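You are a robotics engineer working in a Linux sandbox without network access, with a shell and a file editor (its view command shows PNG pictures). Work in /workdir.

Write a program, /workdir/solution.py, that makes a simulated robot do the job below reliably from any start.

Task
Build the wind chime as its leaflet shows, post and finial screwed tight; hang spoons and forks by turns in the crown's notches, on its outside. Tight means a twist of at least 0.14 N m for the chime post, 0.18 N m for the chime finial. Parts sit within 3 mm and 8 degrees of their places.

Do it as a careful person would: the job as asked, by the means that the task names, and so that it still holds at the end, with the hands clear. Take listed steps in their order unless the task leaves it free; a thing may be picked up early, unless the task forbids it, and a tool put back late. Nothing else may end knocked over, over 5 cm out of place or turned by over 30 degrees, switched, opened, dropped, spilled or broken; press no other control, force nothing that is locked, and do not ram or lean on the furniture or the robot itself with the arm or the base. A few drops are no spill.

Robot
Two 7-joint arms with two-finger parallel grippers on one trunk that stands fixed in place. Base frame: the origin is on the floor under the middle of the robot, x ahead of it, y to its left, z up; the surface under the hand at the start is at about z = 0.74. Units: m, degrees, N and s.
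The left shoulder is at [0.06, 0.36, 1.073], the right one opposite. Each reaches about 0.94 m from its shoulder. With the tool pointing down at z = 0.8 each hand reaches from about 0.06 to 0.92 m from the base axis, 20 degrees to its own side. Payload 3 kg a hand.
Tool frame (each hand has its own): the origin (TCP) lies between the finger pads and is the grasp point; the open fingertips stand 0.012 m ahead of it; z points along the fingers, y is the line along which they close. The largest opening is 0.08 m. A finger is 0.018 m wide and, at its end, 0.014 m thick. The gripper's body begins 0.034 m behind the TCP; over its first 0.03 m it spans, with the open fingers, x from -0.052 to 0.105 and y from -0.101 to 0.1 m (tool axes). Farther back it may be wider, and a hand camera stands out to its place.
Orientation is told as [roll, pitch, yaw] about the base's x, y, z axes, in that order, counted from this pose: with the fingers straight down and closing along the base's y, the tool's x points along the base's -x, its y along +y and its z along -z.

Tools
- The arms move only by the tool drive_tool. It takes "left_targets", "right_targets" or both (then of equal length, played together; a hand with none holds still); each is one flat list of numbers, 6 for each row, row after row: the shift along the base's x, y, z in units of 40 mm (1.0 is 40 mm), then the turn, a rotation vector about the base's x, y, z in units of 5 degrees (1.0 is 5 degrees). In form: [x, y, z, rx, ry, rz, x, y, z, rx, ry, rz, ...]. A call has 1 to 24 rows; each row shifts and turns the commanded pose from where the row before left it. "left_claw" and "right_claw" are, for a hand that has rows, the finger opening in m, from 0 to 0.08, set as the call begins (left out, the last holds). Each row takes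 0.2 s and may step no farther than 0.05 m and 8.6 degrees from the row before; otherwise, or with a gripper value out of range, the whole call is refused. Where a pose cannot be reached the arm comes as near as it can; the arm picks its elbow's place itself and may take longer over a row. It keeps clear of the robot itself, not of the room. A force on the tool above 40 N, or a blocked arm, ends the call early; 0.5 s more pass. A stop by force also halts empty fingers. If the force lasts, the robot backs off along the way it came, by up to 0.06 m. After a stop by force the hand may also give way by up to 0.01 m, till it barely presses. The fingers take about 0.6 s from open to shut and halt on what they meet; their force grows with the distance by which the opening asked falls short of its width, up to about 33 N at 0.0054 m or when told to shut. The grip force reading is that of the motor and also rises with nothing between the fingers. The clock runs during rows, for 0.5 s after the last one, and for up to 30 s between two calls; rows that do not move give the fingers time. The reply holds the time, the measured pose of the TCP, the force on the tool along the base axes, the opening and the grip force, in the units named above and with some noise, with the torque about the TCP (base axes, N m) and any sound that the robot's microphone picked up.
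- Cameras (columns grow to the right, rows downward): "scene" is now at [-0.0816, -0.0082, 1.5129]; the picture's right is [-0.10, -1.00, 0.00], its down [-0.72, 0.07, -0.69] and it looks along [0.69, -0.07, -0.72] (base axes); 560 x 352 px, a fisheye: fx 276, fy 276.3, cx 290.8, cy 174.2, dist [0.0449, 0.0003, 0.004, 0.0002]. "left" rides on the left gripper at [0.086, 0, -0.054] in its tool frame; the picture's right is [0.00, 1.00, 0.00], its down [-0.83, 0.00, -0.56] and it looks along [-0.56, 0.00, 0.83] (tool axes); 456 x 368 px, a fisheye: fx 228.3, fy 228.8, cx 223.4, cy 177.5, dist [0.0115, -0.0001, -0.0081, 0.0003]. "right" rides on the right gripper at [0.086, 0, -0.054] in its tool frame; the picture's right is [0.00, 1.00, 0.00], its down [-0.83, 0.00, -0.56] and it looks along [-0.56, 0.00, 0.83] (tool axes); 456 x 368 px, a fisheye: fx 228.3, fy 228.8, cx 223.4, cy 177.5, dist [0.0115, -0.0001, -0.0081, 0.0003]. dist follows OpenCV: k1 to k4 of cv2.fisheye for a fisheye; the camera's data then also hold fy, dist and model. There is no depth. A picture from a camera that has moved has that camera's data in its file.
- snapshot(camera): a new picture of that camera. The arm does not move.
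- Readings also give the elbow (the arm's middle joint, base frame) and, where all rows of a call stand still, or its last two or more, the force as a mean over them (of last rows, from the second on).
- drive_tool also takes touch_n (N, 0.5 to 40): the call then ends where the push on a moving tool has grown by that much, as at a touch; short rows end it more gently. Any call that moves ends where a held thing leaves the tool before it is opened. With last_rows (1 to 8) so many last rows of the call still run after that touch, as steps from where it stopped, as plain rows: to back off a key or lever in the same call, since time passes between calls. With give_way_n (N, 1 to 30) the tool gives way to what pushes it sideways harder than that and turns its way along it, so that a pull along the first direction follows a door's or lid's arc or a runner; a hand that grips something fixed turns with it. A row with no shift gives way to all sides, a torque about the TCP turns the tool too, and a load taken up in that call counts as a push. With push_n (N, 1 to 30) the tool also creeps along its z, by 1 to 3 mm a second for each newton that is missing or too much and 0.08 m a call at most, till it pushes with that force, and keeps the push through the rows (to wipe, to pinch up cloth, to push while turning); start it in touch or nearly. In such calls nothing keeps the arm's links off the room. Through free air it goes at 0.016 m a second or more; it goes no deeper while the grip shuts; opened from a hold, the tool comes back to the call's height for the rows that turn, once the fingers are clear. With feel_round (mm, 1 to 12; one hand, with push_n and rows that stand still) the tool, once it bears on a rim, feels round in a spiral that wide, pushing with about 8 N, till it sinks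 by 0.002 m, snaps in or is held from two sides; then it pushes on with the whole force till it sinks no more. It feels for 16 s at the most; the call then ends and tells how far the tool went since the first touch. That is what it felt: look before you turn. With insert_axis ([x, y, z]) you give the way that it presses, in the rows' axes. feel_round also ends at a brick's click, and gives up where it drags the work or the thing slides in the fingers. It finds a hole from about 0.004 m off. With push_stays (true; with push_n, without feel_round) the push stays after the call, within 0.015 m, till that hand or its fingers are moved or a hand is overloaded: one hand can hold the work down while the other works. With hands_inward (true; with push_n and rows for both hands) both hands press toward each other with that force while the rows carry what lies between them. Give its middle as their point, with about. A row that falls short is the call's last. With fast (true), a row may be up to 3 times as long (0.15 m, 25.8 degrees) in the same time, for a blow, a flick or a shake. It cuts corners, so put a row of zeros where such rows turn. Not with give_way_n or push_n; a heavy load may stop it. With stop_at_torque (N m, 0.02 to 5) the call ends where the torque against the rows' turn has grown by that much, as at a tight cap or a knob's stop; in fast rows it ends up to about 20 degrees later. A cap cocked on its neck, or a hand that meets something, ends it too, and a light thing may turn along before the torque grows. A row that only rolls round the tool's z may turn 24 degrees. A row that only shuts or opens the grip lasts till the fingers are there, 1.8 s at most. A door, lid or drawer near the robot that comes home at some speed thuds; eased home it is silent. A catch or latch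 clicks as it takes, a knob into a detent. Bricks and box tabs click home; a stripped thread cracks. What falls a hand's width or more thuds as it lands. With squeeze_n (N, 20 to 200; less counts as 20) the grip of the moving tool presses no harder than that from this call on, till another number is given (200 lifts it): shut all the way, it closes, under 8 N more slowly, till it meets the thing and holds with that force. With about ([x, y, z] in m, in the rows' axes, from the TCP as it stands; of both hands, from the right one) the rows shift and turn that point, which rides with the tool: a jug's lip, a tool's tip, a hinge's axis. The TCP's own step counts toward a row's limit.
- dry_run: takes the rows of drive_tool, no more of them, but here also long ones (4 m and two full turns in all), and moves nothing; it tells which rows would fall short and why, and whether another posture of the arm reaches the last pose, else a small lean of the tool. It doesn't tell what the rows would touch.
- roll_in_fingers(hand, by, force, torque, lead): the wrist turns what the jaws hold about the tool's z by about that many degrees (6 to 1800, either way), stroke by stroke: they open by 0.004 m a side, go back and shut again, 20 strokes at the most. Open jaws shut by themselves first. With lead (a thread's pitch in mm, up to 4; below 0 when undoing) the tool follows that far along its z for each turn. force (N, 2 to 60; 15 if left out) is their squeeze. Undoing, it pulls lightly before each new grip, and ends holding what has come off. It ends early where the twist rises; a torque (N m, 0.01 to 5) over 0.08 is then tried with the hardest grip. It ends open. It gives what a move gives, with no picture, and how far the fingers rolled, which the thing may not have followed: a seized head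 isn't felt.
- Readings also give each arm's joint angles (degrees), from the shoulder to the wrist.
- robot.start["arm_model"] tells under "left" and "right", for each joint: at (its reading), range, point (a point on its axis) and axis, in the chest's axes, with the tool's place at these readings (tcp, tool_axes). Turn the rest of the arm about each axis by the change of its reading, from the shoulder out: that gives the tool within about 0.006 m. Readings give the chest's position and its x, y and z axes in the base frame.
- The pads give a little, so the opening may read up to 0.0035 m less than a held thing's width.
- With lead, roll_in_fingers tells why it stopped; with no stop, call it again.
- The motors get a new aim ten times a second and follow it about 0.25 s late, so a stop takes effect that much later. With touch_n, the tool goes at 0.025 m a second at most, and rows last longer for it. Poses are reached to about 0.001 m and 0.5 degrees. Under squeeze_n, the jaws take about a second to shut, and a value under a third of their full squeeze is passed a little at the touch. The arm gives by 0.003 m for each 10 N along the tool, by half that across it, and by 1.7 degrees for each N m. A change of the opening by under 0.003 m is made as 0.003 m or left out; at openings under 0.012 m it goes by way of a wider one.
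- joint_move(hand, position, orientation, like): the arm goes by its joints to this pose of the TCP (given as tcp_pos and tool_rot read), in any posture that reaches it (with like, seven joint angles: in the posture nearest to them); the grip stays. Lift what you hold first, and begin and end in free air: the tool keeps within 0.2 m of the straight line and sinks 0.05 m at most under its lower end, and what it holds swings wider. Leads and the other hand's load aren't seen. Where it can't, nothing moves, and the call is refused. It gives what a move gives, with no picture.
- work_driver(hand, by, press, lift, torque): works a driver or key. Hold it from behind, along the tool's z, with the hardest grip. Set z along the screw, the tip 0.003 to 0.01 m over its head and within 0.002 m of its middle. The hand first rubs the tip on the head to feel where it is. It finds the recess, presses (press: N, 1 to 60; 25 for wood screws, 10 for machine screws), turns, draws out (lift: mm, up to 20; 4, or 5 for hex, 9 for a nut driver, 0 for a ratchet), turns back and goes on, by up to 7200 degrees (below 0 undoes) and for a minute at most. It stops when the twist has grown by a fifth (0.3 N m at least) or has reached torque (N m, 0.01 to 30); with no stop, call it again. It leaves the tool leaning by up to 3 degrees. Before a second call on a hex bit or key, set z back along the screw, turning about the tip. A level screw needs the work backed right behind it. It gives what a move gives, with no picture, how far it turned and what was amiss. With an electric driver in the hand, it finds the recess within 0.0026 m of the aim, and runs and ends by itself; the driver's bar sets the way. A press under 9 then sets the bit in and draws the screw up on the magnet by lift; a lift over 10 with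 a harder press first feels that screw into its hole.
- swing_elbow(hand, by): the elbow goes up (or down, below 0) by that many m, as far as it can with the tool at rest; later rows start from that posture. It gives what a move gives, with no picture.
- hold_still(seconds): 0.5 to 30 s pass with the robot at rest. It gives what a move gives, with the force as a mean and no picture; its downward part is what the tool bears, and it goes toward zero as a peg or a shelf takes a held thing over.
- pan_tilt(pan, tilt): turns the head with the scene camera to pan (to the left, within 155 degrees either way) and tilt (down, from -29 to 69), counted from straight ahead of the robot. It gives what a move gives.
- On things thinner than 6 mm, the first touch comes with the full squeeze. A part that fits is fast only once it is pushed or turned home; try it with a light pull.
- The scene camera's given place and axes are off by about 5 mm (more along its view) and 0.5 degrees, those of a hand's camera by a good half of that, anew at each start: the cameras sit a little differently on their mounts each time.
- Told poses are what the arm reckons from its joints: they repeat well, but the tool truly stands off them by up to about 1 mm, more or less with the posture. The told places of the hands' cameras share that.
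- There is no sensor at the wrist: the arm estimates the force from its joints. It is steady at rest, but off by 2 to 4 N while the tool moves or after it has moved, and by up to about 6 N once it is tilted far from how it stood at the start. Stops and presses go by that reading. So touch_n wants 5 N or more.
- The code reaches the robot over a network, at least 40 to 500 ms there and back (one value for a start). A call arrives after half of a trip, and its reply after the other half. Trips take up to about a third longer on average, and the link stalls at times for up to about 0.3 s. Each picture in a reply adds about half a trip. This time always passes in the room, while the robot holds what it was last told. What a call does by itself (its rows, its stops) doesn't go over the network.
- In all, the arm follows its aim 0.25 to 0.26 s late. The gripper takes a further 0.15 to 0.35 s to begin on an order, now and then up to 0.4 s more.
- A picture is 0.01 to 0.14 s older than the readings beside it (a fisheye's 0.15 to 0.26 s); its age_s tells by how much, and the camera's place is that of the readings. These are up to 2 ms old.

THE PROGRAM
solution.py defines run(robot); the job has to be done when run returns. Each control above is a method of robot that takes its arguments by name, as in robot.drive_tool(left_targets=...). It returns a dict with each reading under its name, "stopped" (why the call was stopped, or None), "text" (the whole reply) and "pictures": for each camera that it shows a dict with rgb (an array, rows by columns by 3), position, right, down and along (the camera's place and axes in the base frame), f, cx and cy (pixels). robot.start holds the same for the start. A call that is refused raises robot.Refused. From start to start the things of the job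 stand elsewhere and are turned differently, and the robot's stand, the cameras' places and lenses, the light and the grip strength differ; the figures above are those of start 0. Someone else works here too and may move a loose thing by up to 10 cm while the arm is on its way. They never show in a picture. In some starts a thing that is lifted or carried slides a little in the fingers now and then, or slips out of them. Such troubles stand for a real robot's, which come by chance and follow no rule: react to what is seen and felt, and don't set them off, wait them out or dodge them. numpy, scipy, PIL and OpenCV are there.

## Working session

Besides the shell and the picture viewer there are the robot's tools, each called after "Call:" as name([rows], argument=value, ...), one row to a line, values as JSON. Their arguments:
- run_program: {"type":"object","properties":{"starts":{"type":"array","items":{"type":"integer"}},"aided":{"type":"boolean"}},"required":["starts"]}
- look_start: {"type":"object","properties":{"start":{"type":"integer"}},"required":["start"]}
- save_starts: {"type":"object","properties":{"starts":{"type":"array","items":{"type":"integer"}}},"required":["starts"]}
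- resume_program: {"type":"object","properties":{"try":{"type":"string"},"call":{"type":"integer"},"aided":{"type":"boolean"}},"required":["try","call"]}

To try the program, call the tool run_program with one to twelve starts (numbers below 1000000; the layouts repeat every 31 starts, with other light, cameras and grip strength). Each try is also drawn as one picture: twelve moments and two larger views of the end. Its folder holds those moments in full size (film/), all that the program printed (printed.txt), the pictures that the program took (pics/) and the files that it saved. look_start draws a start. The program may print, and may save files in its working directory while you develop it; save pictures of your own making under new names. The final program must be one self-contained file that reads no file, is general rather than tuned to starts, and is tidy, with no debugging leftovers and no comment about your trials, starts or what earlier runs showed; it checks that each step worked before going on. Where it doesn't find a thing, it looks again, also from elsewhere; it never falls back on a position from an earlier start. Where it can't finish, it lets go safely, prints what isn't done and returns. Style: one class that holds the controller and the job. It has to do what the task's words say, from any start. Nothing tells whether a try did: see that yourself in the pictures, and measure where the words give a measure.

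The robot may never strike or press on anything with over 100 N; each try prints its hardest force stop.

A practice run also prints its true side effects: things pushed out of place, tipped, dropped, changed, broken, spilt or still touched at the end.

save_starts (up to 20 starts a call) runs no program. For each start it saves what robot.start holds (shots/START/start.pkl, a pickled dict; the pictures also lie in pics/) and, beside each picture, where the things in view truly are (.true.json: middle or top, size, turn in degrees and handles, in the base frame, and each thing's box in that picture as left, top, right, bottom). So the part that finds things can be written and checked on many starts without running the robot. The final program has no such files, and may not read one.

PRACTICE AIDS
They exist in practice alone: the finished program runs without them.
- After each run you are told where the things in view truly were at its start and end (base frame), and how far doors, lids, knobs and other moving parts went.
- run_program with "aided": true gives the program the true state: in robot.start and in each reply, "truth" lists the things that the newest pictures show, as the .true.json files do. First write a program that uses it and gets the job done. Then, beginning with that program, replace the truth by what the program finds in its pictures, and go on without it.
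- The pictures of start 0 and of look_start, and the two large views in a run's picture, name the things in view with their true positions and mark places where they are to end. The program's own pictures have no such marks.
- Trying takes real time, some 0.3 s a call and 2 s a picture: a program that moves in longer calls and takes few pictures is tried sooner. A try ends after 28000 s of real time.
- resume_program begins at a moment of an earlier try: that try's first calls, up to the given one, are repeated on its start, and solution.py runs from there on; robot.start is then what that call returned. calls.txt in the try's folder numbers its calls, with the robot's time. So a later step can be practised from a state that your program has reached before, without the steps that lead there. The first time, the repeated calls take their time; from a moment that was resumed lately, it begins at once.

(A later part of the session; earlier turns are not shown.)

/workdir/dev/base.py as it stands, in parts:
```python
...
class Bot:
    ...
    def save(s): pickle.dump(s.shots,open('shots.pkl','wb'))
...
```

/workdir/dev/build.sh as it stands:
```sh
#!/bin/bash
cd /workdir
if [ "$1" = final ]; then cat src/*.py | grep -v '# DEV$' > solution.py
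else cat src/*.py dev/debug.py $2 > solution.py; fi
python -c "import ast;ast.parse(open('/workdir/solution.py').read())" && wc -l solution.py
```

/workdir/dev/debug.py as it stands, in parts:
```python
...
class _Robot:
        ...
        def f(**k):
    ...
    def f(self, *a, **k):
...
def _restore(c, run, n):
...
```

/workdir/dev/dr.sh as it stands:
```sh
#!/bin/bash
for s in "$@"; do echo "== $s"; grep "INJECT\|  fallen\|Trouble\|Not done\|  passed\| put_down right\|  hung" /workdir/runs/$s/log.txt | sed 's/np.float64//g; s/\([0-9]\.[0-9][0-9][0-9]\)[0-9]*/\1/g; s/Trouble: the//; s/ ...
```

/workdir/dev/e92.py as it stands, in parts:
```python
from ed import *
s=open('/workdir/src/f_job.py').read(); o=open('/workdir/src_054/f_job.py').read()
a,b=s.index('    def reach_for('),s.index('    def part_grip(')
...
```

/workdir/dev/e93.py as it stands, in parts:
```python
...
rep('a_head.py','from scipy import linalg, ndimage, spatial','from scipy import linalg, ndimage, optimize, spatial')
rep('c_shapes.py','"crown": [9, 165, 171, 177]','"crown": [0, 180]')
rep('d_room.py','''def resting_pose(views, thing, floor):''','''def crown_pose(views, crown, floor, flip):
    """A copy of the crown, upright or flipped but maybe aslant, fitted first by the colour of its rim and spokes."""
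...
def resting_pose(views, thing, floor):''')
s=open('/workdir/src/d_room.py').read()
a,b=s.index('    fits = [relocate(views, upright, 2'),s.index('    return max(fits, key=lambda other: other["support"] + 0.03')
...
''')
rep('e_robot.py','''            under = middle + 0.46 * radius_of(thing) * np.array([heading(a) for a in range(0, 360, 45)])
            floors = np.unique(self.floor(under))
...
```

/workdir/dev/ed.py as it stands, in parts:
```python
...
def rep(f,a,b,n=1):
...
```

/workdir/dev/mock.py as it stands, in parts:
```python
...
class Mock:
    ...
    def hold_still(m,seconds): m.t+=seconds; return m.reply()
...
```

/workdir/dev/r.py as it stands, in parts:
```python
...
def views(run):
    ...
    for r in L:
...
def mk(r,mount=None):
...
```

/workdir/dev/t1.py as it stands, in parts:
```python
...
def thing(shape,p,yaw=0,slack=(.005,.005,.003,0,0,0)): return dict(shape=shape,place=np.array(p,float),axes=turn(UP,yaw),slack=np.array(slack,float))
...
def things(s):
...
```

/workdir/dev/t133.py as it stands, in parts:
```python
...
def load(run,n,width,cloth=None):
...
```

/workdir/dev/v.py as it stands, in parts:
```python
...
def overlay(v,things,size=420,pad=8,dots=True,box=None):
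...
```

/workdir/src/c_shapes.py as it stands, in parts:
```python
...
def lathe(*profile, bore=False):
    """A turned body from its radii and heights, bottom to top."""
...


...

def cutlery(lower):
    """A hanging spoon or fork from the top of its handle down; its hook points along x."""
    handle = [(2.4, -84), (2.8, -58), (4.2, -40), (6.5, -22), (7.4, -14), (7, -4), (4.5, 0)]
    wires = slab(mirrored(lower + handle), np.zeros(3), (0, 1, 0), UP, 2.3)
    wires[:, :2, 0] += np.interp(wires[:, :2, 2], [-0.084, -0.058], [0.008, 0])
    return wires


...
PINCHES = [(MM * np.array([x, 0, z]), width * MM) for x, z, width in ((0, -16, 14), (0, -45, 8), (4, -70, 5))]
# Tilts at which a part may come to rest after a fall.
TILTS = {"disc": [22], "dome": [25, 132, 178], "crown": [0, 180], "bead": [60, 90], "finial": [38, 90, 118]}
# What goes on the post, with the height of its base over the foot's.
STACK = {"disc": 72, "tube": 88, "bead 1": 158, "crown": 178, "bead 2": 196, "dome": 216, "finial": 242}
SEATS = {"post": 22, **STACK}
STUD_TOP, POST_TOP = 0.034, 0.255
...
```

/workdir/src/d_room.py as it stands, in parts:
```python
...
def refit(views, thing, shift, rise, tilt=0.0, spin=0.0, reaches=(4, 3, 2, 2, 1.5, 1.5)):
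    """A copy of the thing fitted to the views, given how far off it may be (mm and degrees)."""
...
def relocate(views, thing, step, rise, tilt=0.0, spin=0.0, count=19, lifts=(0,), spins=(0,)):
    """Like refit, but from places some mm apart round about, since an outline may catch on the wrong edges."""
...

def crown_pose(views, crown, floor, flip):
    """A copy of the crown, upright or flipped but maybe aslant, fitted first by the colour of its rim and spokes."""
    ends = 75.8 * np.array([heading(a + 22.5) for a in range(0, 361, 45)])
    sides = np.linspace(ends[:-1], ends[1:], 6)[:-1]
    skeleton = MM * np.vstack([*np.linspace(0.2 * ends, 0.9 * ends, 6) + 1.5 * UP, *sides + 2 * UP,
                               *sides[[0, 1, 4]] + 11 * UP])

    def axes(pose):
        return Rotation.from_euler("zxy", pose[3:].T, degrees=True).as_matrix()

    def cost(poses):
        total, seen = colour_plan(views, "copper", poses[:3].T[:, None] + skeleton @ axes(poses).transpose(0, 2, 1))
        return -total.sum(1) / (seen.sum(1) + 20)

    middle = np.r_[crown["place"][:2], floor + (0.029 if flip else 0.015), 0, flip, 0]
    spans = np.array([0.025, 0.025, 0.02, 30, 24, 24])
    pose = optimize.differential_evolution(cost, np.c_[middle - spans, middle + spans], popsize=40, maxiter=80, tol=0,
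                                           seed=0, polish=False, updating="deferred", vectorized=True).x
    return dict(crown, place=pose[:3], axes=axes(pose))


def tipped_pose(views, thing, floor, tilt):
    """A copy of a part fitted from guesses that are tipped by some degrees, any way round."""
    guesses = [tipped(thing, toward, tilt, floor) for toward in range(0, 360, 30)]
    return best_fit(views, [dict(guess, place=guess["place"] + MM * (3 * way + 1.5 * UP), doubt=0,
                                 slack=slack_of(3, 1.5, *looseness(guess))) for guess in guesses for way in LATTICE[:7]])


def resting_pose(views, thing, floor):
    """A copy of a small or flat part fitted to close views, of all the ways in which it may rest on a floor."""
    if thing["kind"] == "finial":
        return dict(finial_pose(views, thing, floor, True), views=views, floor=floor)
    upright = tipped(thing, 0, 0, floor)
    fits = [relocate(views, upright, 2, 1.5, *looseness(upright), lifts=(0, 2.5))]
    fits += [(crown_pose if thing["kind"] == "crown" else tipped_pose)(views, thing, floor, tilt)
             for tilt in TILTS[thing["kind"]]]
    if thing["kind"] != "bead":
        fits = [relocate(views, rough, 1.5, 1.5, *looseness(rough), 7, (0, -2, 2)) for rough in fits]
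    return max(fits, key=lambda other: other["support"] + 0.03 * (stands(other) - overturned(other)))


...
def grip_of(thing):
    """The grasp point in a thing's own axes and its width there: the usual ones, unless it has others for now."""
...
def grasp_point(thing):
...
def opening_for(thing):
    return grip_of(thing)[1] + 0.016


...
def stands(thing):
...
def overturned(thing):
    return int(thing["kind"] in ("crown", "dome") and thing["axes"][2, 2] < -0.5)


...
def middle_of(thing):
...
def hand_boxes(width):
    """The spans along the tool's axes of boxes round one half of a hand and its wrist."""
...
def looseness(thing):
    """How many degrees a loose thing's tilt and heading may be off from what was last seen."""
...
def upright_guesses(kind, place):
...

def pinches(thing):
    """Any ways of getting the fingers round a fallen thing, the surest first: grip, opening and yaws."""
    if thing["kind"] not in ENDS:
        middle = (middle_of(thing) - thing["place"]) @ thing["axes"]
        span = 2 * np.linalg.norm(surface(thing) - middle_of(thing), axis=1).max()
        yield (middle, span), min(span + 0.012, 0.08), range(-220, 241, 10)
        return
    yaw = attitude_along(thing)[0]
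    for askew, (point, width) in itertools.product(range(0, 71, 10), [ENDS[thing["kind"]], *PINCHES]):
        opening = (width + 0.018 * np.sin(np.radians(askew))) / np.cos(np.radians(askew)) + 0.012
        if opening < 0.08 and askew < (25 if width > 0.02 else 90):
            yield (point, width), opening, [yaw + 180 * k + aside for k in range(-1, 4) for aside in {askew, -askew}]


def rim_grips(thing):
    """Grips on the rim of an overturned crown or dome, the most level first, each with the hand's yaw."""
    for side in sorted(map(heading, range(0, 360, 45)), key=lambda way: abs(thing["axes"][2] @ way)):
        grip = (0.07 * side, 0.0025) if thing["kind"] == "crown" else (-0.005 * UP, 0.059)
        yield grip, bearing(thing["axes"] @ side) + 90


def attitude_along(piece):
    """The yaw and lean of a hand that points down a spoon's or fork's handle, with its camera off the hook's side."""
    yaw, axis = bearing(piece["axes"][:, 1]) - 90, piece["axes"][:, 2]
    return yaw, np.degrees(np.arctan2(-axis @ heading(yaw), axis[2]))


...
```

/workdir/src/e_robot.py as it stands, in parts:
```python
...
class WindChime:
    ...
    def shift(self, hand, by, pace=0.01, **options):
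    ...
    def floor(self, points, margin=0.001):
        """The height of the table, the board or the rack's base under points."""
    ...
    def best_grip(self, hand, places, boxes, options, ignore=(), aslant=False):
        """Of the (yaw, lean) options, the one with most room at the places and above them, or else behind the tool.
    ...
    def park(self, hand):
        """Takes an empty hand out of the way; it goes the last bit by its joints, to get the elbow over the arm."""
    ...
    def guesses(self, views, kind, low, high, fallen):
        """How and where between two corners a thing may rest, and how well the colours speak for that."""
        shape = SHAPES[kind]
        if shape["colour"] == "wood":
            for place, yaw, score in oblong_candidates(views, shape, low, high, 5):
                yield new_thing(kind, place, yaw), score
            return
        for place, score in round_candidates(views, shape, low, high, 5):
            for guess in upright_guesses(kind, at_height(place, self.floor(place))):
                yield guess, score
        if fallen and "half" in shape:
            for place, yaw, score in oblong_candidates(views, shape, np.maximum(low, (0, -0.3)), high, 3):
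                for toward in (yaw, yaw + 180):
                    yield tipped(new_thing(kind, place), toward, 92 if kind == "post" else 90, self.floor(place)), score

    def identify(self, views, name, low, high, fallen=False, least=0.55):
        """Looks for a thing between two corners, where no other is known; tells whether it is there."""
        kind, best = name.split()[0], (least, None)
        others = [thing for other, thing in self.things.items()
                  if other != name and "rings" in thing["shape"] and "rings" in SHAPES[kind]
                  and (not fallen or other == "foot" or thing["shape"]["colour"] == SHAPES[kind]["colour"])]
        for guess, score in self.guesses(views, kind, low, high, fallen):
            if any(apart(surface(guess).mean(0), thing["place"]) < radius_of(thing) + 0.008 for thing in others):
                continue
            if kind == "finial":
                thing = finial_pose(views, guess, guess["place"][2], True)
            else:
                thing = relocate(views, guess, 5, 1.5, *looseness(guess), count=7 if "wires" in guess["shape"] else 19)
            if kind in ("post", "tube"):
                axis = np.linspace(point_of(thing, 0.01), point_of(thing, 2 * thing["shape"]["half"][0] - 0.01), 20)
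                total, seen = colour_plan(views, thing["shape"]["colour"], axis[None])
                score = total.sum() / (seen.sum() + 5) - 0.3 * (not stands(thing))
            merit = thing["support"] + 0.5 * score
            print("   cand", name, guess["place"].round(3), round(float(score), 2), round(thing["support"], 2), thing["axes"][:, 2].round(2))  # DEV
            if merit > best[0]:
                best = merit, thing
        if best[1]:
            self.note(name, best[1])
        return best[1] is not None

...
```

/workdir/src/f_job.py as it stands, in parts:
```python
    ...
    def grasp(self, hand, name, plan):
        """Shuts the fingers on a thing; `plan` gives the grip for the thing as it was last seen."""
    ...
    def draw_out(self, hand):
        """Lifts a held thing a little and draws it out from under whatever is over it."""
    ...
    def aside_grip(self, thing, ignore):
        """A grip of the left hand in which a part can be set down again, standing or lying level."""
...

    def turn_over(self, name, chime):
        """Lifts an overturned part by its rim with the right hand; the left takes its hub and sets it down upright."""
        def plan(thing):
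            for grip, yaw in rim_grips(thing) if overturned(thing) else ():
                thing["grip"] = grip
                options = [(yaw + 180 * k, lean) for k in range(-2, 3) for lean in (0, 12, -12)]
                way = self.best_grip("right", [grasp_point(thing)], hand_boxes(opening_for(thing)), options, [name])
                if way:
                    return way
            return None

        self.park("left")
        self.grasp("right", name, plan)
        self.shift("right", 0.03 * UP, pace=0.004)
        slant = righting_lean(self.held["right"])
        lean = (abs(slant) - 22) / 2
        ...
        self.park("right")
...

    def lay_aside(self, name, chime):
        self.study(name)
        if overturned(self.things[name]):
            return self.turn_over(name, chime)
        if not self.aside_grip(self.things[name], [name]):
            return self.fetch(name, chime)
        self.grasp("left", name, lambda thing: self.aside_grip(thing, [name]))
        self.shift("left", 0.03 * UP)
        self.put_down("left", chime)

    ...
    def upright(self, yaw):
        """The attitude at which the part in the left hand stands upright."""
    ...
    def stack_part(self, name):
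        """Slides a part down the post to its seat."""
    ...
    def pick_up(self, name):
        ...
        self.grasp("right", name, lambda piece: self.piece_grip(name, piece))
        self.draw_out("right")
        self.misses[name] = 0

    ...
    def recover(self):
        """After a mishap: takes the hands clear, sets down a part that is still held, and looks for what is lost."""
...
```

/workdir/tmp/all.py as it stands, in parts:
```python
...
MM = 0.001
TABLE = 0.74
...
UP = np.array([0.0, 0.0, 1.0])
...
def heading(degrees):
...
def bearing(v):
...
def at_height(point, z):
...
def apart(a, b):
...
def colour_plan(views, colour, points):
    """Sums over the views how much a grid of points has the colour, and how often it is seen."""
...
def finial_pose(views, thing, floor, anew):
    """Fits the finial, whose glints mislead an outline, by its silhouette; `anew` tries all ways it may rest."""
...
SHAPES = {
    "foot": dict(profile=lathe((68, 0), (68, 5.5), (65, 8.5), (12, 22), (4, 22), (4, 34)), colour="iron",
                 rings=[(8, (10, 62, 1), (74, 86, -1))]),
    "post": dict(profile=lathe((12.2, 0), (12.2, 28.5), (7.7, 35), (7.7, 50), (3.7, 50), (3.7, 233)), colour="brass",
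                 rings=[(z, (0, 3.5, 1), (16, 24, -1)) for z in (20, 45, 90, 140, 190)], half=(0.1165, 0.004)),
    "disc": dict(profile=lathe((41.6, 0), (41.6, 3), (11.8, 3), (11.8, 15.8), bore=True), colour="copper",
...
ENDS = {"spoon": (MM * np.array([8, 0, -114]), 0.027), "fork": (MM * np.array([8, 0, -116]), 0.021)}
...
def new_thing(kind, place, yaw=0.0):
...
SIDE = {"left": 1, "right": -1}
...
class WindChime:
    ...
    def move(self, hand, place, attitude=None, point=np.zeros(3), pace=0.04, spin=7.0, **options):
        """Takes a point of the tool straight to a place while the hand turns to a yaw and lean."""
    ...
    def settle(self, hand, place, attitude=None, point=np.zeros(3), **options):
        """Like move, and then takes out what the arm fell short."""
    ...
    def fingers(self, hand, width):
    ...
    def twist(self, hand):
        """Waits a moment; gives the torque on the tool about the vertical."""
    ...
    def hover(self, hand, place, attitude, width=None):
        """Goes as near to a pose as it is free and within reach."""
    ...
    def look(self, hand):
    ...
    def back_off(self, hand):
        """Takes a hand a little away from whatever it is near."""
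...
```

View /workdir/tmp/a.png

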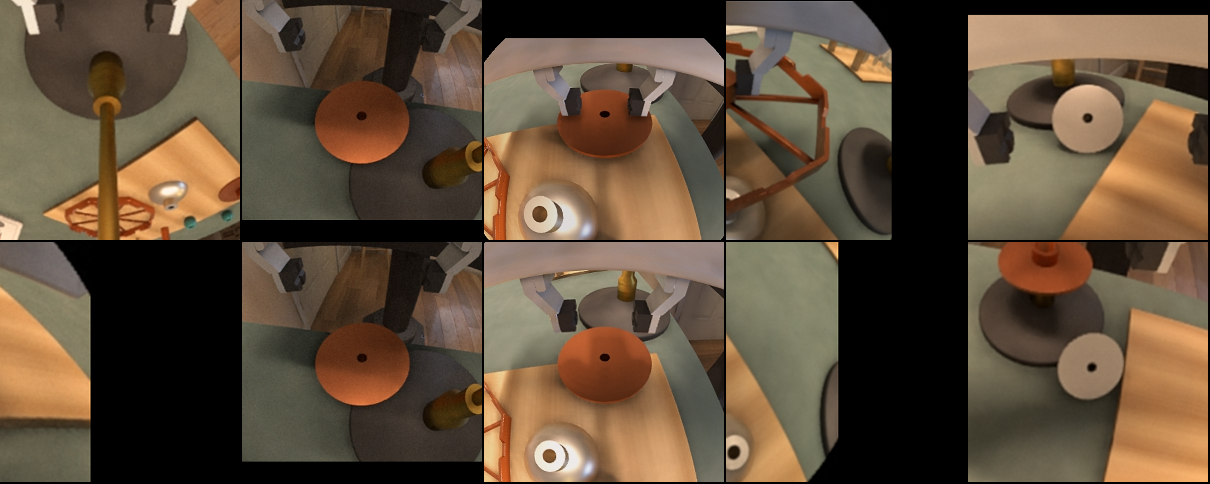

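```bash
cd /workdir/dev; cat > t149.py <<'EOF'
from r import *
ims=[]
for s,p in ((2,(.679,.039,.758)),(8,(.674,.047,.789))):
    L=views('057_start%d'%s)[-8:]
    for r in [L[i] for i in (0,1,3,7)]:
        v=mk(r); d=np.linalg.norm(v['eye']-p); ims.append(overlay(v,[new_thing('bead',p)],280,dots=False,box=(p,228*.13/d)))
save(ims,4)
EOF
python t149.py; cd ..; for s in 2 8 17; do awk '/INJECT/{s=""} {s=s"\n"$0} END{print s}' runs/057_start$s/log.txt | grep -E "cand|search|seat" | sed 's/  */ /g' | cut -c1-80 | head -14; echo; done; sed -n '/^def round_cand/,/^def oblong/p' src/b_see.py
```

```text
 #219 search left disc
 cand disc [0.863 0.32 0.748] 0.25 0.36 [0.02 0.06 1. ]
 cand disc [0.836 0.341 0.748] 0.22 0.42 [0.09 0.01 1. ]

 #425 search left crown
 cand crown [0.688 0.04 0.74 ] 0.38 0.3 [0. 0.01 1. ]
 cand crown [0.688 0.04 0.74 ] 0.38 0.28 [-0.01 0.03 1. ]
 cand crown [0.688 0.04 0.74 ] 0.38 0.27 [0.01 0. 1. ]
 cand crown [0.688 0.04 0.74 ] 0.38 0.29 [ 0.01 -0.01 1. ]
 cand crown [0.688 0.04 0.74 ] 0.38 0.28 [-0. 0.01 1. ]
 cand crown [0.637 0.085 0.74 ] 0.24 0.23 [-0. 0.01 1. ]
 cand crown [0.637 0.085 0.74 ] 0.24 0.25 [-0.03 0.01 1. ]
 cand crown [0.637 0.085 0.74 ] 0.24 0.24 [-0.01 0. 1. ]
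 cand crown [0.637 0.085 0.74 ] 0.24 0.23 [ 0.02 -0.01 1. ]
 cand crown [0.637 0.085 0.74 ] 0.24 0.22 [ 0.01 -0.01 1. ]
 cand crown [ 0.671 -0.049 0.74 ] 0.3 0.26 [-0.02 0.01 1. ]
 cand crown [ 0.671 -0.049 0.74 ] 0.3 0.26 [-0.01 0.02 1. ]
 cand crown [ 0.671 -0.049 0.74 ] 0.3 0.26 [-0.01 0.01 1. ]

 #467 search left dome
 cand dome [0.599 0.029 0.748] 0.3 0.19 [-0.01 -0.08 1. ]
 cand dome [0.518 0.119 0.74 ] 0.14 0.19 [-0.01 -0.02 1. ]
 cand dome [0.599 0.125 0.748] 0.13 0.17 [-0.05 0.01 1. ]
 cand dome [ 0.962 -0.268 0.74 ] 0.46 0.43 [0.02 0. 1. ]
 cand dome [0.959 0.41 0.74 ] 0.4 0.15 [-0.01 -0.01 1. ]
 cand dome [0.968 0.089 0.74 ] 0.4 0.31 [-0.05 0.03 1. ]
 cand dome [ 0.959 -0.082 0.74 ] 0.37 0.29 [ 0.01 -0.01 1. ]
 cand dome [0.815 0.407 0.74 ] 0.32 0.12 [ 0. -0. 1.]
 #497 search left dome
 cand dome [ 0.972 -0.274 0.74 ] 0.52 0.23 [ 0.12 -0.02 0.99]
 cand dome [ 0.975 -0.181 0.74 ] 0.48 0.32 [0.05 0.04 1. ]
 cand dome [ 1.053 -0.184 0.74 ] 0.15 0.22 [0.02 0.01 1. ]
 cand dome [ 1.092 -0.214 0.74 ] 0.13 0.44 [0.03 0.03 1. ]

def round_candidates(views, shape, low, high, count):
    """Places between two corners where the colours lie as a round part's would."""
    step, border = 0.003, 0.1
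    grid = ground_grid(np.subtract(low, border), np.add(high, border), step)
    radius = np.hypot(*np.mgrid[-32:33, -32:33]) * step / MM
    score = 0
    for z, *rings in shape["rings"]:
        total, seen = colour_plan(views, shape["colour"], grid + (TABLE + 0.004 + z * MM) * UP)
        for inner, outer, weight in rings:
            kernel = ((radius >= inner) & (radius <= outer)).astype(np.float32)
            kernel /= kernel.sum()
            score = score + weight * cv2.filter2D(total, -1, kernel) / (cv2.filter2D(seen, -1, kernel) + 0.3)
    score = score * ((grid[..., :2] >= low) & (grid[..., :2] <= high)).all(-1) / len(shape["rings"])
    return [(grid[index], score[index]) for index in peaks(score, 9, count)]


def oblong_candidates(views, shape, low, high, count):
```

View /workdir/tmp/a.png

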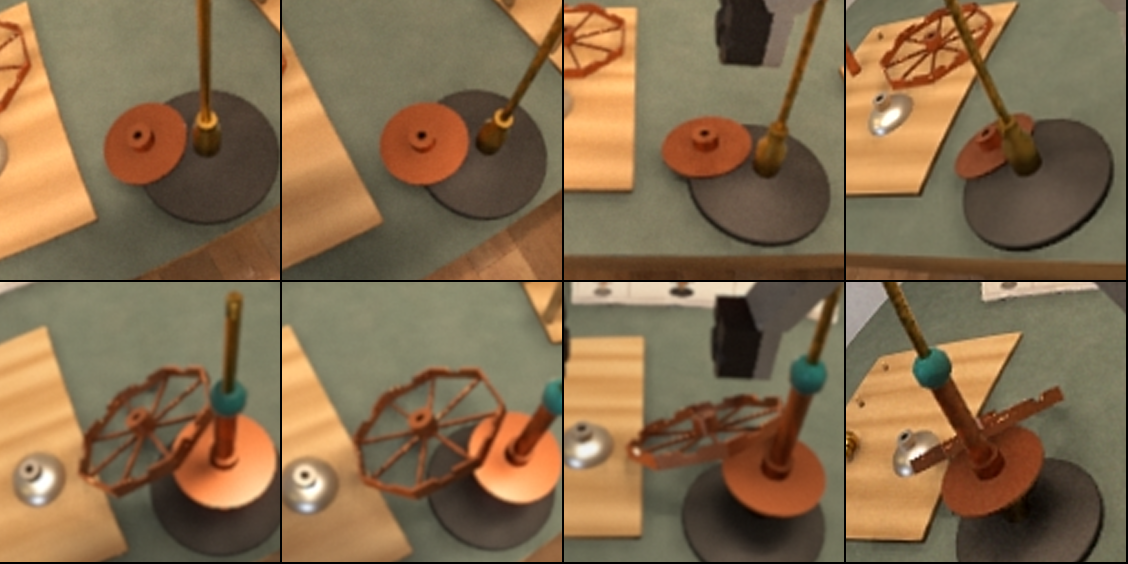

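```bash
cd /workdir/dev; cat > e94.py <<'EOF'
from ed import *
rep('c_shapes.py','''def cutlery(lower):''','''def crown_marks():
    """Points along the spokes and the rim, each with a weight."""
    ends = 75.8 * np.array([heading(a + 22.5) for a in range(0, 361, 45)])
    sides = np.linspace(ends[:-1], ends[1:], 6)[:-1]
    points = [*np.linspace(0.2 * ends[1:], 0.9 * ends[1:], 6) + 1.5 * UP, *sides + 2 * UP, *sides[[0, 1, 4]] + 11 * UP]
    return [(point, 1) for point in np.vstack(points)]


def round_marks(*circles):
    """Points on circles of some radius and height, each with its circle's weight."""
    return [(r * heading(a) + z * UP, weight) for r, z, weight in circles for a in range(0, 360, 20)]


def cutlery(lower):''')
rep('c_shapes.py','''# Tilts at which a part may come to rest after a fall.
TILTS = {"disc": [22], "dome": [25, 132, 178], "crown": [0, 180], "bead": [60, 90], "finial": [38, 90, 118]}''',
'''# Tilts at which a part may come to rest after a fall.
TILTS = {"disc": [22], "dome": [25, 132], "crown": [], "bead": [60, 90], "finial": [38, 90, 118]}
# Where the parts that may land upside down show their colour (weight 1), and where they don't (-1).
MARKS = {"crown": crown_marks(), "disc": round_marks((20, 1.5, 1), (33, 1.5, 1), (39.5, 1.5, 1), (44, 1.5, -1)),
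         "dome": round_marks((27, 1, 1), (18, 8, 1), (8, 18, 1), (33, 0, -1))}''')
s=open('/workdir/src/d_room.py').read()
a,b=s.index('def crown_pose('),s.index('def tipped_pose(')
s=s[:a]+'''def colour_pose(views, thing, flip):
    """A copy of a fallen disc, crown or dome that best covers its colour in the views: flipped or not, but any tilt."""
    marks, weights = map(np.array, zip(*MARKS[thing["kind"]]))

    def axes(pose):
        return Rotation.from_euler("zxy", pose[3:].T, degrees=True).as_matrix()

    def cost(poses):
        points = poses[:3].T[:, None] + MM * marks @ axes(poses).transpose(0, 2, 1)
        total, seen = colour_plan(views, thing["shape"]["colour"], points)
        return -(total @ weights) / (seen.sum(1) + 20)

    middle = np.r_[thing["place"][:2], TABLE + 0.03 + 0.013 * flip / 180, 0, flip, 0]
    spans = np.array([0.03, 0.03, 0.03, 30, 40, 40])
    pose = optimize.differential_evolution(cost, np.c_[middle - spans, middle + spans], popsize=40, maxiter=90, tol=0,
                                           seed=0, polish=False, updating="deferred", vectorized=True).x
    return dict(thing, place=pose[:3], axes=axes(pose))


'''+s[b:]
a,b=s.index('    fits += [(crown_pose if'),s.index('    return max(fits, key=lambda other: other["support"] + 0.03')
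s=s[:a]+'''    fits += [tipped_pose(views, thing, floor, tilt) for tilt in TILTS[thing["kind"]]]
    if thing["kind"] in MARKS:
        fits += [colour_pose(views, thing, flip) for flip in (0, 180)]
        for _ in range(2):
            fits = [relocate(views, rough, 1.5, 1.5, *looseness(rough), 7, (0, -2, 2)) for rough in fits]
        print("    rests", [(round(t["axes"][2, 2], 2), round(t["support"], 2)) for t in fits])  # DEV
'''+s[b:]
open('/workdir/src/d_room.py','w').write(s)
rep('d_room.py','''int(thing["kind"] in ("crown", "dome") and thing''','''int(thing["kind"] in MARKS and thing''')
EOF
python e94.py; cat > t150.py <<'EOF'
from r import *
import time
C=[]
for s in (2,4,6,8,10,13,17):
    L=views('057_start%d'%s)
    for kind in MARKS:
        S=[r for r in L if r['stage'].endswith('look_round left') and ('study '+kind) in r['stage']]
        for i in list(range(0,len(S),3))[:2 if kind=='crown' else 1]:
            if kind!='dome': C.append((s,kind,S[i:i+3],S[i]['things'][kind]['place']))
    if s in (2,8,17):
        kind={2:'disc',8:'crown',17:'dome'}[s]; S=[r for r in L if ('search left '+kind) in r['stage']]
        p={2:(.679,.039,.75),8:(.688,.04,.74),17:(.67,-.032,.74)}[s]
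        C.append((s,kind,S[:2],p)); C.append((s,kind,S[2:5],p))
ims=[]; k=int(sys.argv[1])
for s,kind,R3,p in C[k::2]:
    V=[mk(r) for r in R3]; t0=time.time(); f=resting_pose(V,new_thing(kind,p),.74)
    print(s,kind,len(V),middle_of(f).round(3),round(f['axes'][2,2],2),round(f['support'],2),round(time.time()-t0))
    ims.append(overlay(V[0],[f],190))
pickle.dump(ims,open('/workdir/tmp/ims%d.pkl'%k,'wb'))
EOF
(python t150.py 0 > ../tmp/o0 & python t150.py 1 > ../tmp/o1; wait); cat ../tmp/o0 ../tmp/o1 | sed 's/np.float64//g; s/[()]//g' | paste - - | sed 's/  */ /g'; python -c "
from r import *
save(sum((pickle.load(open('/workdir/tmp/ims%d.pkl'%k,'rb')) for k in (0,1)),[]),6)"
```

```text
 rests [0.96, 0.69, 0.96, 0.69, 0.96, 0.69, -0.96, 0.74]	2 disc 2 [0.678 0.035 0.747] -0.96 0.74 3
 rests [1.0, 0.54, 1.0, 0.41, 1.0, 0.54, -1.0, 0.71]	4 disc 3 [ 0.605 -0.114 0.749] -1.0 0.71 5
 rests [1.0, 0.35, 1.0, 0.6, -1.0, 0.45]	6 crown 3 [0.759 0.036 0.756] 1.0 0.6 6
 rests [1.0, 0.59, 0.94, 0.28, 1.0, 0.59, -1.0, 0.63]	8 disc 3 [0.6 0.169 0.757] 1.0 0.59 6
 rests [1.0, 0.28, 0.75, 0.28, -0.71, 0.28]	8 crown 3 [0.691 0.037 0.739] 1.0 0.28 4
 rests [1.0, 0.42, 1.0, 0.44, -1.0, 0.6]	10 crown 3 [ 0.637 -0.276 0.749] -1.0 0.6 6
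 rests [1.0, 0.65, 0.94, 0.22, 1.0, 0.65, -1.0, 0.69]	13 disc 3 [0.614 0.483 0.748] 1.0 0.65 6
 rests [1.0, 0.29, 0.88, 0.31, -0.7, 0.57, 0.5, 0.29, -0.73, 0.39]	17 dome 2 [ 0.669 -0.032 0.755] -0.7 0.57 4
 rests [0.96, 0.67, 0.96, 0.67, 0.96, 0.67, -0.96, 0.7]	2 disc 3 [0.679 0.038 0.758] 0.96 0.67 4
 rests [1.0, 0.3, 0.99, 0.56, -0.99, 0.44]	6 crown 3 [0.749 0.043 0.763] 0.99 0.56 6
 rests [1.0, 0.63, 0.94, 0.3, 1.0, 0.63, -1.0, 0.67]	6 disc 3 [0.596 0.11 0.756] 1.0 0.63 6
 rests [1.0, 0.3, 0.59, 0.33, -0.58, 0.33]	8 crown 2 [0.687 0.037 0.75 ] 1.0 0.3 3
 rests [1.0, 0.28, 0.98, 0.65, -0.98, 0.39]	10 crown 3 [ 0.795 -0.004 0.769] 0.98 0.65 7
 rests [1.0, 0.64, 0.97, 0.32, 1.0, 0.64, -1.0, 0.67]	10 disc 3 [0.652 0.035 0.756] 1.0 0.64 6
 rests [1.0, 0.34, 0.96, 0.59, 0.96, 0.59, -0.96, 0.61]	17 disc 3 [0.618 0.094 0.767] 0.96 0.59 6
 rests [0.99, 0.31, 0.89, 0.3, -0.69, 0.57, 0.66, 0.37, -0.69, 0.57]	17 dome 3 [ 0.67 -0.034 0.754] -0.69 0.57 6
```

View /workdir/tmp/a.png

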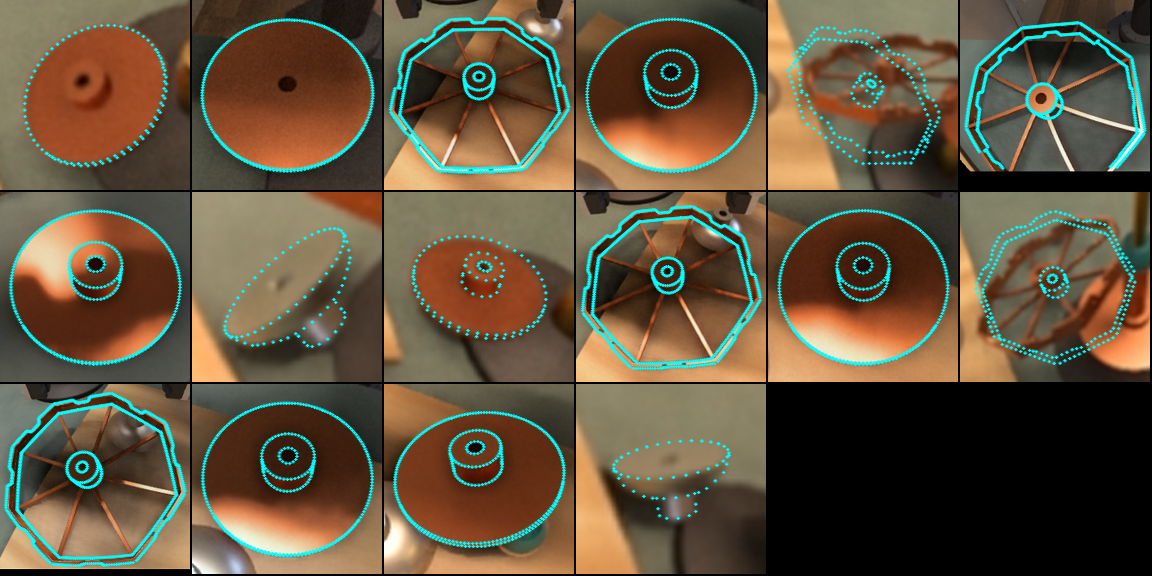

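```bash
cd /workdir/dev; cat > e95.py <<'EOF'
from ed import *
rep('c_shapes.py','''    return [(point, 1) for point in np.vstack(points)]
''','''    gaps = [(r * heading(a) + 1.5 * UP, -1) for r in (35, 48) for a in range(0, 360, 45)]
    return [(point, 1) for point in np.vstack(points)] + 3 * gaps
''')
rep('c_shapes.py','''"""Points along the spokes and the rim, each with a weight."""''','''"""Points along the spokes and the rim, and in the gaps between, each with a weight."""''')
rep('d_room.py','''0.03 * (stands(other) - overturned(other)))''','''0.03 * stands(other) - 0.07 * overturned(other))''')
EOF
python e95.py; cat > t151.py <<'EOF'
from r import *
k=int(sys.argv[1])
if k==0:
    S=[r for r in views('057_start8') if 'search left crown' in r['stage']]
    for R3 in (S[:2],S[2:5],S[5:8]):
        for p in ((.688,.04,.74),(.66,.06,.74)):
            f=resting_pose([mk(r) for r in R3],new_thing('crown',p),.74); print(middle_of(f),f['axes'][:,2],f['support'])
    for T3 in pickle.load(open('/workdir/tmp/crown_tri.pkl','rb'))[2:20:6]:
        f=resting_pose([mk(r) for r in T3],T3[0]['things']['crown'],.748); print(f['place'])
else:
  hub=dict(profile=lathe((11.8,3),(11.8,15.8),bore=True))
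  for s in (13,4,8,17):
    S=[r for r in views('057_start%d'%s) if r['stage'].endswith('look_round left') and 'study disc' in r['stage']]
    for i in range(0,len(S),3):
        V=[mk(r) for r in S[i:i+3]]; g=S[i]['things']['disc']; f=resting_pose(V,g,.74)
        u=relocate(V,colour_pose(V,g,0),1.5,1.5,4,4,7,(0,-2,2))
        print(s,f['place'],f['axes'][2,2].round(2),'hub',round(refit(V,dict(u,shape=hub),.3,.3,reaches=(1.5,1.5))['support'],2))
EOF
(python t151.py 0 > ../tmp/o0 & python t151.py 1 > ../tmp/o1; wait); cat ../tmp/o0 ../tmp/o1 | sed 's/np.float64//g; s/[()]//g' | paste - - | sed 's/  */ /g'
```

```text
 rests [1.0, 0.3, 0.81, 0.58, -0.82, 0.48]	[0.6727 0.046 0.7873] [0.5083 0.3029 0.8062] 0.5832523781824805
 rests [1.0, 0.23, 0.81, 0.58, -0.83, 0.48]	[0.6728 0.046 0.787 ] [0.5081 0.3025 0.8065] 0.579862240880128
 rests [1.0, 0.28, 0.81, 0.56, -0.81, 0.48]	[0.6725 0.0451 0.7869] [0.5015 0.3076 0.8086] 0.556185732480644
 rests [1.0, 0.27, 0.81, 0.56, -0.81, 0.48]	[0.6725 0.0451 0.7869] [0.5021 0.3078 0.8082] 0.5567701712023287
 rests [1.0, 0.31, 0.84, 0.41, -0.81, 0.4]	[0.6615 0.048 0.7678] [0.2002 0.5096 0.8368] 0.40756022550118076
 rests [1.0, 0.36, 0.85, 0.39, -0.79, 0.42]	[0.6606 0.0495 0.7697] [0.2278 0.482 0.846 ] 0.3940739216370609
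 rests [1.0, 0.23, 0.97, 0.34, -0.97, 0.49]	[ 0.7093 -0.0338 0.7709]
 rests [1.0, 0.3, 0.97, 0.4, -0.97, 0.51]	[ 0.7094 -0.0339 0.7707]
 rests [1.0, 0.32, 0.97, 0.38, -0.97, 0.52]	[ 0.7094 -0.0339 0.7709]
 rests [1.0, 0.65, 0.95, 0.25, 1.0, 0.65, -1.0, 0.69]	13 [0.6142 0.4829 0.7396] 1.0 hub 0.53
 rests [0.99, 0.3, 1.0, 0.54, 1.0, 0.54, -1.0, 0.74]	13 [0.6385 0.1674 0.7636] -1.0 hub 0.1
 rests [0.98, 0.33, 1.0, 0.53, 1.0, 0.53, -1.0, 0.72]	13 [0.6385 0.1673 0.7634] -1.0 hub 0.11
 rests [0.99, 0.36, 1.0, 0.54, 1.0, 0.54, -1.0, 0.73]	13 [0.6386 0.1674 0.7631] -1.0 hub 0.12
 rests [1.0, 0.54, 1.0, 0.41, 1.0, 0.54, -1.0, 0.71]	4 [ 0.605 -0.1143 0.7565] -1.0 hub 0.18
 rests [1.0, 0.54, 0.98, 0.34, 1.0, 0.54, -1.0, 0.7]	4 [ 0.6052 -0.1146 0.7565] -1.0 hub 0.17
 rests [1.0, 0.53, 0.97, 0.32, 1.0, 0.54, -1.0, 0.71]	4 [ 0.6052 -0.1145 0.7567] -1.0 hub 0.16
 rests [1.0, 0.59, 0.94, 0.28, 1.0, 0.59, -1.0, 0.63]	8 [0.6004 0.1693 0.7486] 1.0 hub 0.5
 rests [1.0, 0.59, 0.96, 0.3, 1.0, 0.59, -1.0, 0.63]	8 [0.6003 0.17 0.7486] 1.0 hub 0.5
 rests [1.0, 0.33, 0.96, 0.59, 0.96, 0.59, -0.96, 0.61]	17 [0.6196 0.096 0.7597] 0.96 hub 0.57
```

```bash
cd /workdir/dev; cat > e96.py <<'EOF'
from ed import *
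rep('d_room.py','''    return max(fits, key=lambda other: other["support"] + 0.03 * stands(other) - 0.07 * overturned(other))
''','''    handicap = 0 if thing["kind"] == "crown" else 0.07  # with its hub hidden, a part has fewer edges to miss
    return max(fits, key=lambda other: other["support"] + 0.03 * stands(other) - handicap * overturned(other))
''')
s=open('/workdir/src/d_room.py').read()
a,b=s.index('def rim_grips('),s.index('def attitude_along(')
s=s[:a]+s[b:]
s=s.replace('def pinches(thing):','''def rim_grips(thing):
    """Grips on the rim of an overturned part, with the hand's yaws; the disc is too wide but for one off its middle."""
    sides = map(heading, range(0, 360, 45 if thing["kind"] == "crown" else 15))
    for side in sorted(sides, key=lambda way: abs(thing["axes"][2] @ way)):
        point, width = {"crown": (70 * side, 2.5), "dome": (-5 * UP, 59),
                        "disc": (29 * np.cross(UP, side) + 1.5 * UP, 73)}[thing["kind"]]
        if abs(thing["axes"][2] @ side) < 0.27:
            yield (point * MM, width * MM), bearing(thing["axes"] @ side) + np.arange(-270, 271, 180)


def pinches(thing):''')
open('/workdir/src/d_room.py','w').write(s)
rep('d_room.py','''    if thing["kind"] not in ENDS:
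        middle = (middle_of''','''    if overturned(thing):
        yield from ((grip, min(grip[1] + 0.016, 0.08), yaws) for grip, yaws in rim_grips(thing))
    if thing["kind"] not in ENDS:
        middle = (middle_of''')
rep('d_room.py','''    return grip_of(thing)[1] + 0.016''','''    return min(grip_of(thing)[1] + 0.016, 0.08)''')
rep('e_robot.py','''            for guess in upright_guesses(kind, at_height(place, self.floor(place))):
                yield guess, score
''','''            if not fallen or min(apart(place, shoulder) for shoulder in self.shoulder.values()) < 0.89:
                for guess in upright_guesses(kind, at_height(place, self.floor(place)))[:1 if fallen else None]:
                    yield guess, score
''')
rep('e_robot.py','''                  and (not fallen or other == "foot" or thing["shape"]["colour"] == SHAPES[kind]["colour"])]
''','''                  and (not fallen or thing["shape"]["colour"] == SHAPES[kind]["colour"]
                       or other == "foot" and kind in ("post", "finial"))]
''')
rep('e_robot.py','''                thing = finial_pose(views, guess, guess["place"][2], True)
''','''                thing = finial_pose(views, guess, guess["place"][2], True)
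            elif fallen and kind in MARKS:
                thing = resting_pose(views, guess, guess["place"][2])
''')
s=open('/workdir/src/f_job.py').read()
a,b=s.index('    def turn_over('),s.index('        self.shift("right", 0.03 * UP, pace=0.004)\n        slant')
s=s[:a]+'''    def rim_grip(self, thing):
        """A grip of the right hand on the rim of an overturned part; notes with the part where that is."""
        for grip, yaws in rim_grips(thing) if overturned(thing) else ():
            held, options = dict(thing, grip=grip), itertools.product(yaws, (0, 12, -12, 24, -24))
            way = self.best_grip("right", [grasp_point(held)], hand_boxes(opening_for(held)), options, [thing["kind"]])
            if way:
                thing["grip"] = grip
                return way
        return None

    def turn_over(self, name, chime):
        """Lifts an overturned part by its rim with the right hand; the left takes its hub and sets it down upright."""
        self.park("left")
        self.grasp("right", name, self.rim_grip)
'''+s[b:]
open('/workdir/src/f_job.py','w').write(s)
rep('f_job.py','''        self.shift("right", 0.03 * UP, pace=0.004)
        slant''','''        self.draw_out("right")
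        slant''')
rep('f_job.py','''        if overturned(self.things[name]):
            return self.turn_over(name, chime)
        if not self.aside_grip(self.things[name], [name]):
''','''        if self.rim_grip(self.things[name]):
            return self.turn_over(name, chime)
        if overturned(self.things[name]) or not self.aside_grip(self.things[name], [name]):
''')
rep('f_job.py','''            self.shift("left", 0.03 * UP)
        yaw -= 45''','''            self.shift("left", 0.03 * (part["axes"][:, 2] if name in MARKS else UP))
        yaw -= 45''')
EOF
python e96.py; cd ..; for s in 13 2 8 17 4; do echo $s $(grep -A12 INJECT runs/057_start$s/log.txt | grep -E "recover" | tail -1) $(ls runs/057_start$s | grep state | sed 's/state_//; s/.pkl//' | sort -n | tail -4); done
cat > dev/x10.py <<'EOF'
def _script(c):
    run, n, name = _CASE
    _restore(c, run, n)
    for again in range(3):
        try:
            c.recover(); c.stack_part(name); break
        except (RuntimeError, ValueError, LookupError, c.robot.Refused) as e:
            print('Trouble:', e)
            if not isinstance(e, RuntimeError): print(_tb.format_exc())
            if any(w in str(e) for w in ('not to be found', 'out of reach', 'could not be grasped')): return print('Not done:', name)
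EOF
cat > dev/m10.sh <<'EOF'
#!/bin/bash
cd /workdir; (echo "_CASE=$1"; cat dev/x10.py) > tmp/x.py; dev/build.sh dev tmp/x.py
EOF
chmod +x dev/m10.sh
```

```text
13 #271 recover 137 222 271 283
2 #214 recover 75 122 193 214
8 #420 recover 310 345 400 420
17 #462 recover 413 442 462 486
4 #168 recover 83 147 168 180
```

```bash
cd /workdir; dev/m10.sh "('057_start13',271,'disc')"
```

```text
2470 solution.py
```

Call:
resume_program(try="057_start13", call=271, aided=true)

```text
start 13: the program ran to its end; ended at 705 s after 96 calls; force stops 0; side effects: none; picture: runs/058_start13/film.png
truly, at the start (base frame, m): chime foot middle [0.819, 0.028, 0.757], turned -3.0 degrees; clapper disc middle [0.585, 0.427, 0.753], turned 60.0 degrees; copper tube middle [0.775, 0.365, 0.783], turned -90.0 degrees; chime bead middle [0.699, 0.327, 0.758], turned -49.0 degrees; copper crown middle [0.8, 0.24, 0.757], turned -90.0 degrees; chime bead middle [0.718, 0.462, 0.75], turned -161.0 degrees; chime dome middle [0.67, 0.215, 0.761], turned -90.0 degrees; chime spoon middle [0.63, -0.141, 0.831], turned -76.0 degrees; chime fork middle [0.714, -0.15, 0.831], turned -76.0 degrees; chime spoon middle [0.643, -0.194, 0.831], turned -76.0 degrees; chime fork middle [0.727, -0.202, 0.831], turned -76.0 degrees; chime spoon middle [0.655, -0.246, 0.831], turned -76.0 degrees; chime fork middle [0.74, -0.255, 0.831], turned -76.0 degrees; chime spoon middle [0.668, -0.299, 0.831], turned -76.0 degrees; chime fork middle [0.752, -0.307, 0.831], turned -76.0 degrees; chime post middle [0.845, 0.365, 0.864], turned -90.0 degrees
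truly, at the end (base frame, m): chime foot middle [0.594, 0.062, 0.757], turned -8.0 degrees; clapper disc middle [0.698, 0.191, 0.756], turned -92.0 degrees; copper tube middle [0.775, 0.365, 0.783], turned -90.0 degrees; chime bead middle [0.699, 0.327, 0.758], turned -49.0 degrees; copper crown middle [0.8, 0.24, 0.757], turned -90.0 degrees; chime bead middle [0.718, 0.462, 0.75], turned -161.0 degrees; chime dome middle [0.684, 0.245, 0.761], turned -90.0 degrees; chime spoon middle [0.63, -0.141, 0.831], turned -76.0 degrees; chime fork middle [0.714, -0.15, 0.831], turned -76.0 degrees; chime spoon middle [0.643, -0.194, 0.831], turned -76.0 degrees; chime fork middle [0.727, -0.202, 0.831], turned -76.0 degrees; chime spoon middle [0.655, -0.246, 0.831], turned -76.0 degrees; chime fork middle [0.74, -0.255, 0.831], turned -76.0 degrees; chime spoon middle [0.668, -0.299, 0.831], turned -76.0 degrees; chime fork middle [0.752, -0.307, 0.831], turned -76.0 degrees; chime post middle [0.594, 0.062, 0.878], turned -121.0 degrees
Trouble: the left hand misses the disc
Trouble: the left hand misses the disc
Trouble: the left hand misses the disc

END cpu 33
```

```bash
cd /workdir; cat > dev/sh.sh <<'EOF'
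#!/bin/bash
grep -v '^      \.\|view \|cand\|>>\|park\|rests\|back_off\|rim_grip\|look_round' /workdir/runs/$1/log.txt | sed 's/np.float64//g; s/  */ /g; s/^ //' | cut -c1-${3:-84} | head -${2:-50}
EOF
chmod +x dev/sh.sh; dev/sh.sh $(ls runs | tail -1)
```

```text
#0 recover
#5 find_lost
#5 search left disc
#12 stack_part disc
#12 thread disc 0.255 0.06
#12 take_part disc 0.255
#12 make_room disc . [0.5944, 0.0616, 0.7397]
#12 study disc
study disc [0.6383 0.1674 0.7636] 5 180 0.73
#22 make_room disc . [0.5944, 0.0616, 0.7397]
#22 study disc
#22 lay_aside disc [0.5944, 0.0616, 0.7397]
#22 study disc
#22 fetch disc [0.5944, 0.0616, 0.7397]
#22 pinch_ways disc
pinch left (array([-0.0205, 0.0205, 0.0015]), 0.073) 0.08 [0.6163 0.1536 0.7644] ((3
#28 raise_elbow left
#33 shut left disc
Trouble: the left hand misses the disc
#34 recover
#39 find_lost
#39 search left disc
#44 stack_part disc
#44 thread disc 0.255 0.06
#44 take_part disc 0.255
#44 make_room disc . [0.5944, 0.0616, 0.7397]
#44 study disc
study disc [0.6596 0.181 0.7637] 131 180 0.73
#53 make_room disc . [0.5944, 0.0616, 0.7397]
#53 study disc
#53 lay_aside disc [0.5944, 0.0616, 0.7397]
#53 study disc
#53 fetch disc [0.5944, 0.0616, 0.7397]
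#53 pinch_ways disc
pinch left (array([-0.029 , 0. , 0.0015]), 0.073) 0.08 [0.6277 0.1836 0.7624] ((-4.5
#59 raise_elbow left
#62 shut left disc
Trouble: the left hand misses the disc
#63 recover
#68 find_lost
#68 search left disc
#73 stack_part disc
#73 thread disc 0.255 0.06
#73 take_part disc 0.255
#73 make_room disc . [0.5944, 0.0616, 0.7397]
#73 study disc
study disc [0.6794 0.18 0.7635] -38 180 0.7
#82 make_room disc . [0.5944, 0.0616, 0.7397]
#82 study disc
#82 lay_aside disc [0.5944, 0.0616, 0.7397]
```

```bash
cd /workdir; python - <<'EOF'
import json
for t in json.load(open('shots/122/pics/000_scene.true.json')) if 1 else 0:
    pass
d=json.load(open('shots/122/pics/000_scene.true.json')); d=d if isinstance(d,list) else d.get('things',d)
print([t for t in d if 'disc' in str(t)][:1])
EOF
cat > dev/x11.py <<'EOF'
def _script(c):
    _restore(c, '057_start13', 271); c.lost.clear()
    for h in SIDE: c.back_off(h); c.park(h)
    c.things['disc'] = dict(new_thing('disc', (.6384, .1674, .7636)), axes=np.diag([1., -1, -1]))
    P = c.things['disc']['place'] - .0015 * UP; h = 'left'
    att = (20, 0); u = heading(20)
    c.hover(h, P - .031 * u + .08 * UP, att, .08)
    c.move(h, P - .031 * u + .03 * UP); c.settle(h, P - .031 * u + .001 * UP, pace=.003, touch_n=7)
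    c.shift(h, .013 * u, pace=.002); c.look(h)
    c.fingers(h, 0); print('W', c.width(h)); c.look(h)
    c.shift(h, .04 * UP, pace=.004); print('W', c.width(h)); c.look(h)
    for k in range(3): c.twist(h); c.twist(h); c.twist(h); print('W', c.width(h))
    c.move(h, c.pose(h)[0] + .05 * UP, (20, -40), spin=4, pace=.01); print('W', c.width(h)); c.look(h)
    c.reading = c.robot.hold_still(seconds=25); print('W', c.width(h)); c.look(h)
EOF
dev/build.sh dev dev/x11.py
```

```text
[{'name': 'clapper disc', 'centre': [0.64, 0.145, 0.756], 'size': [0.084, 0.084, 0.016], 'yaw': -90.0, 'tilt': 0, 'foot_top_z': [0.748, 0.764], 'box': [218, 200, 239, 217]}]
2473 solution.py
```

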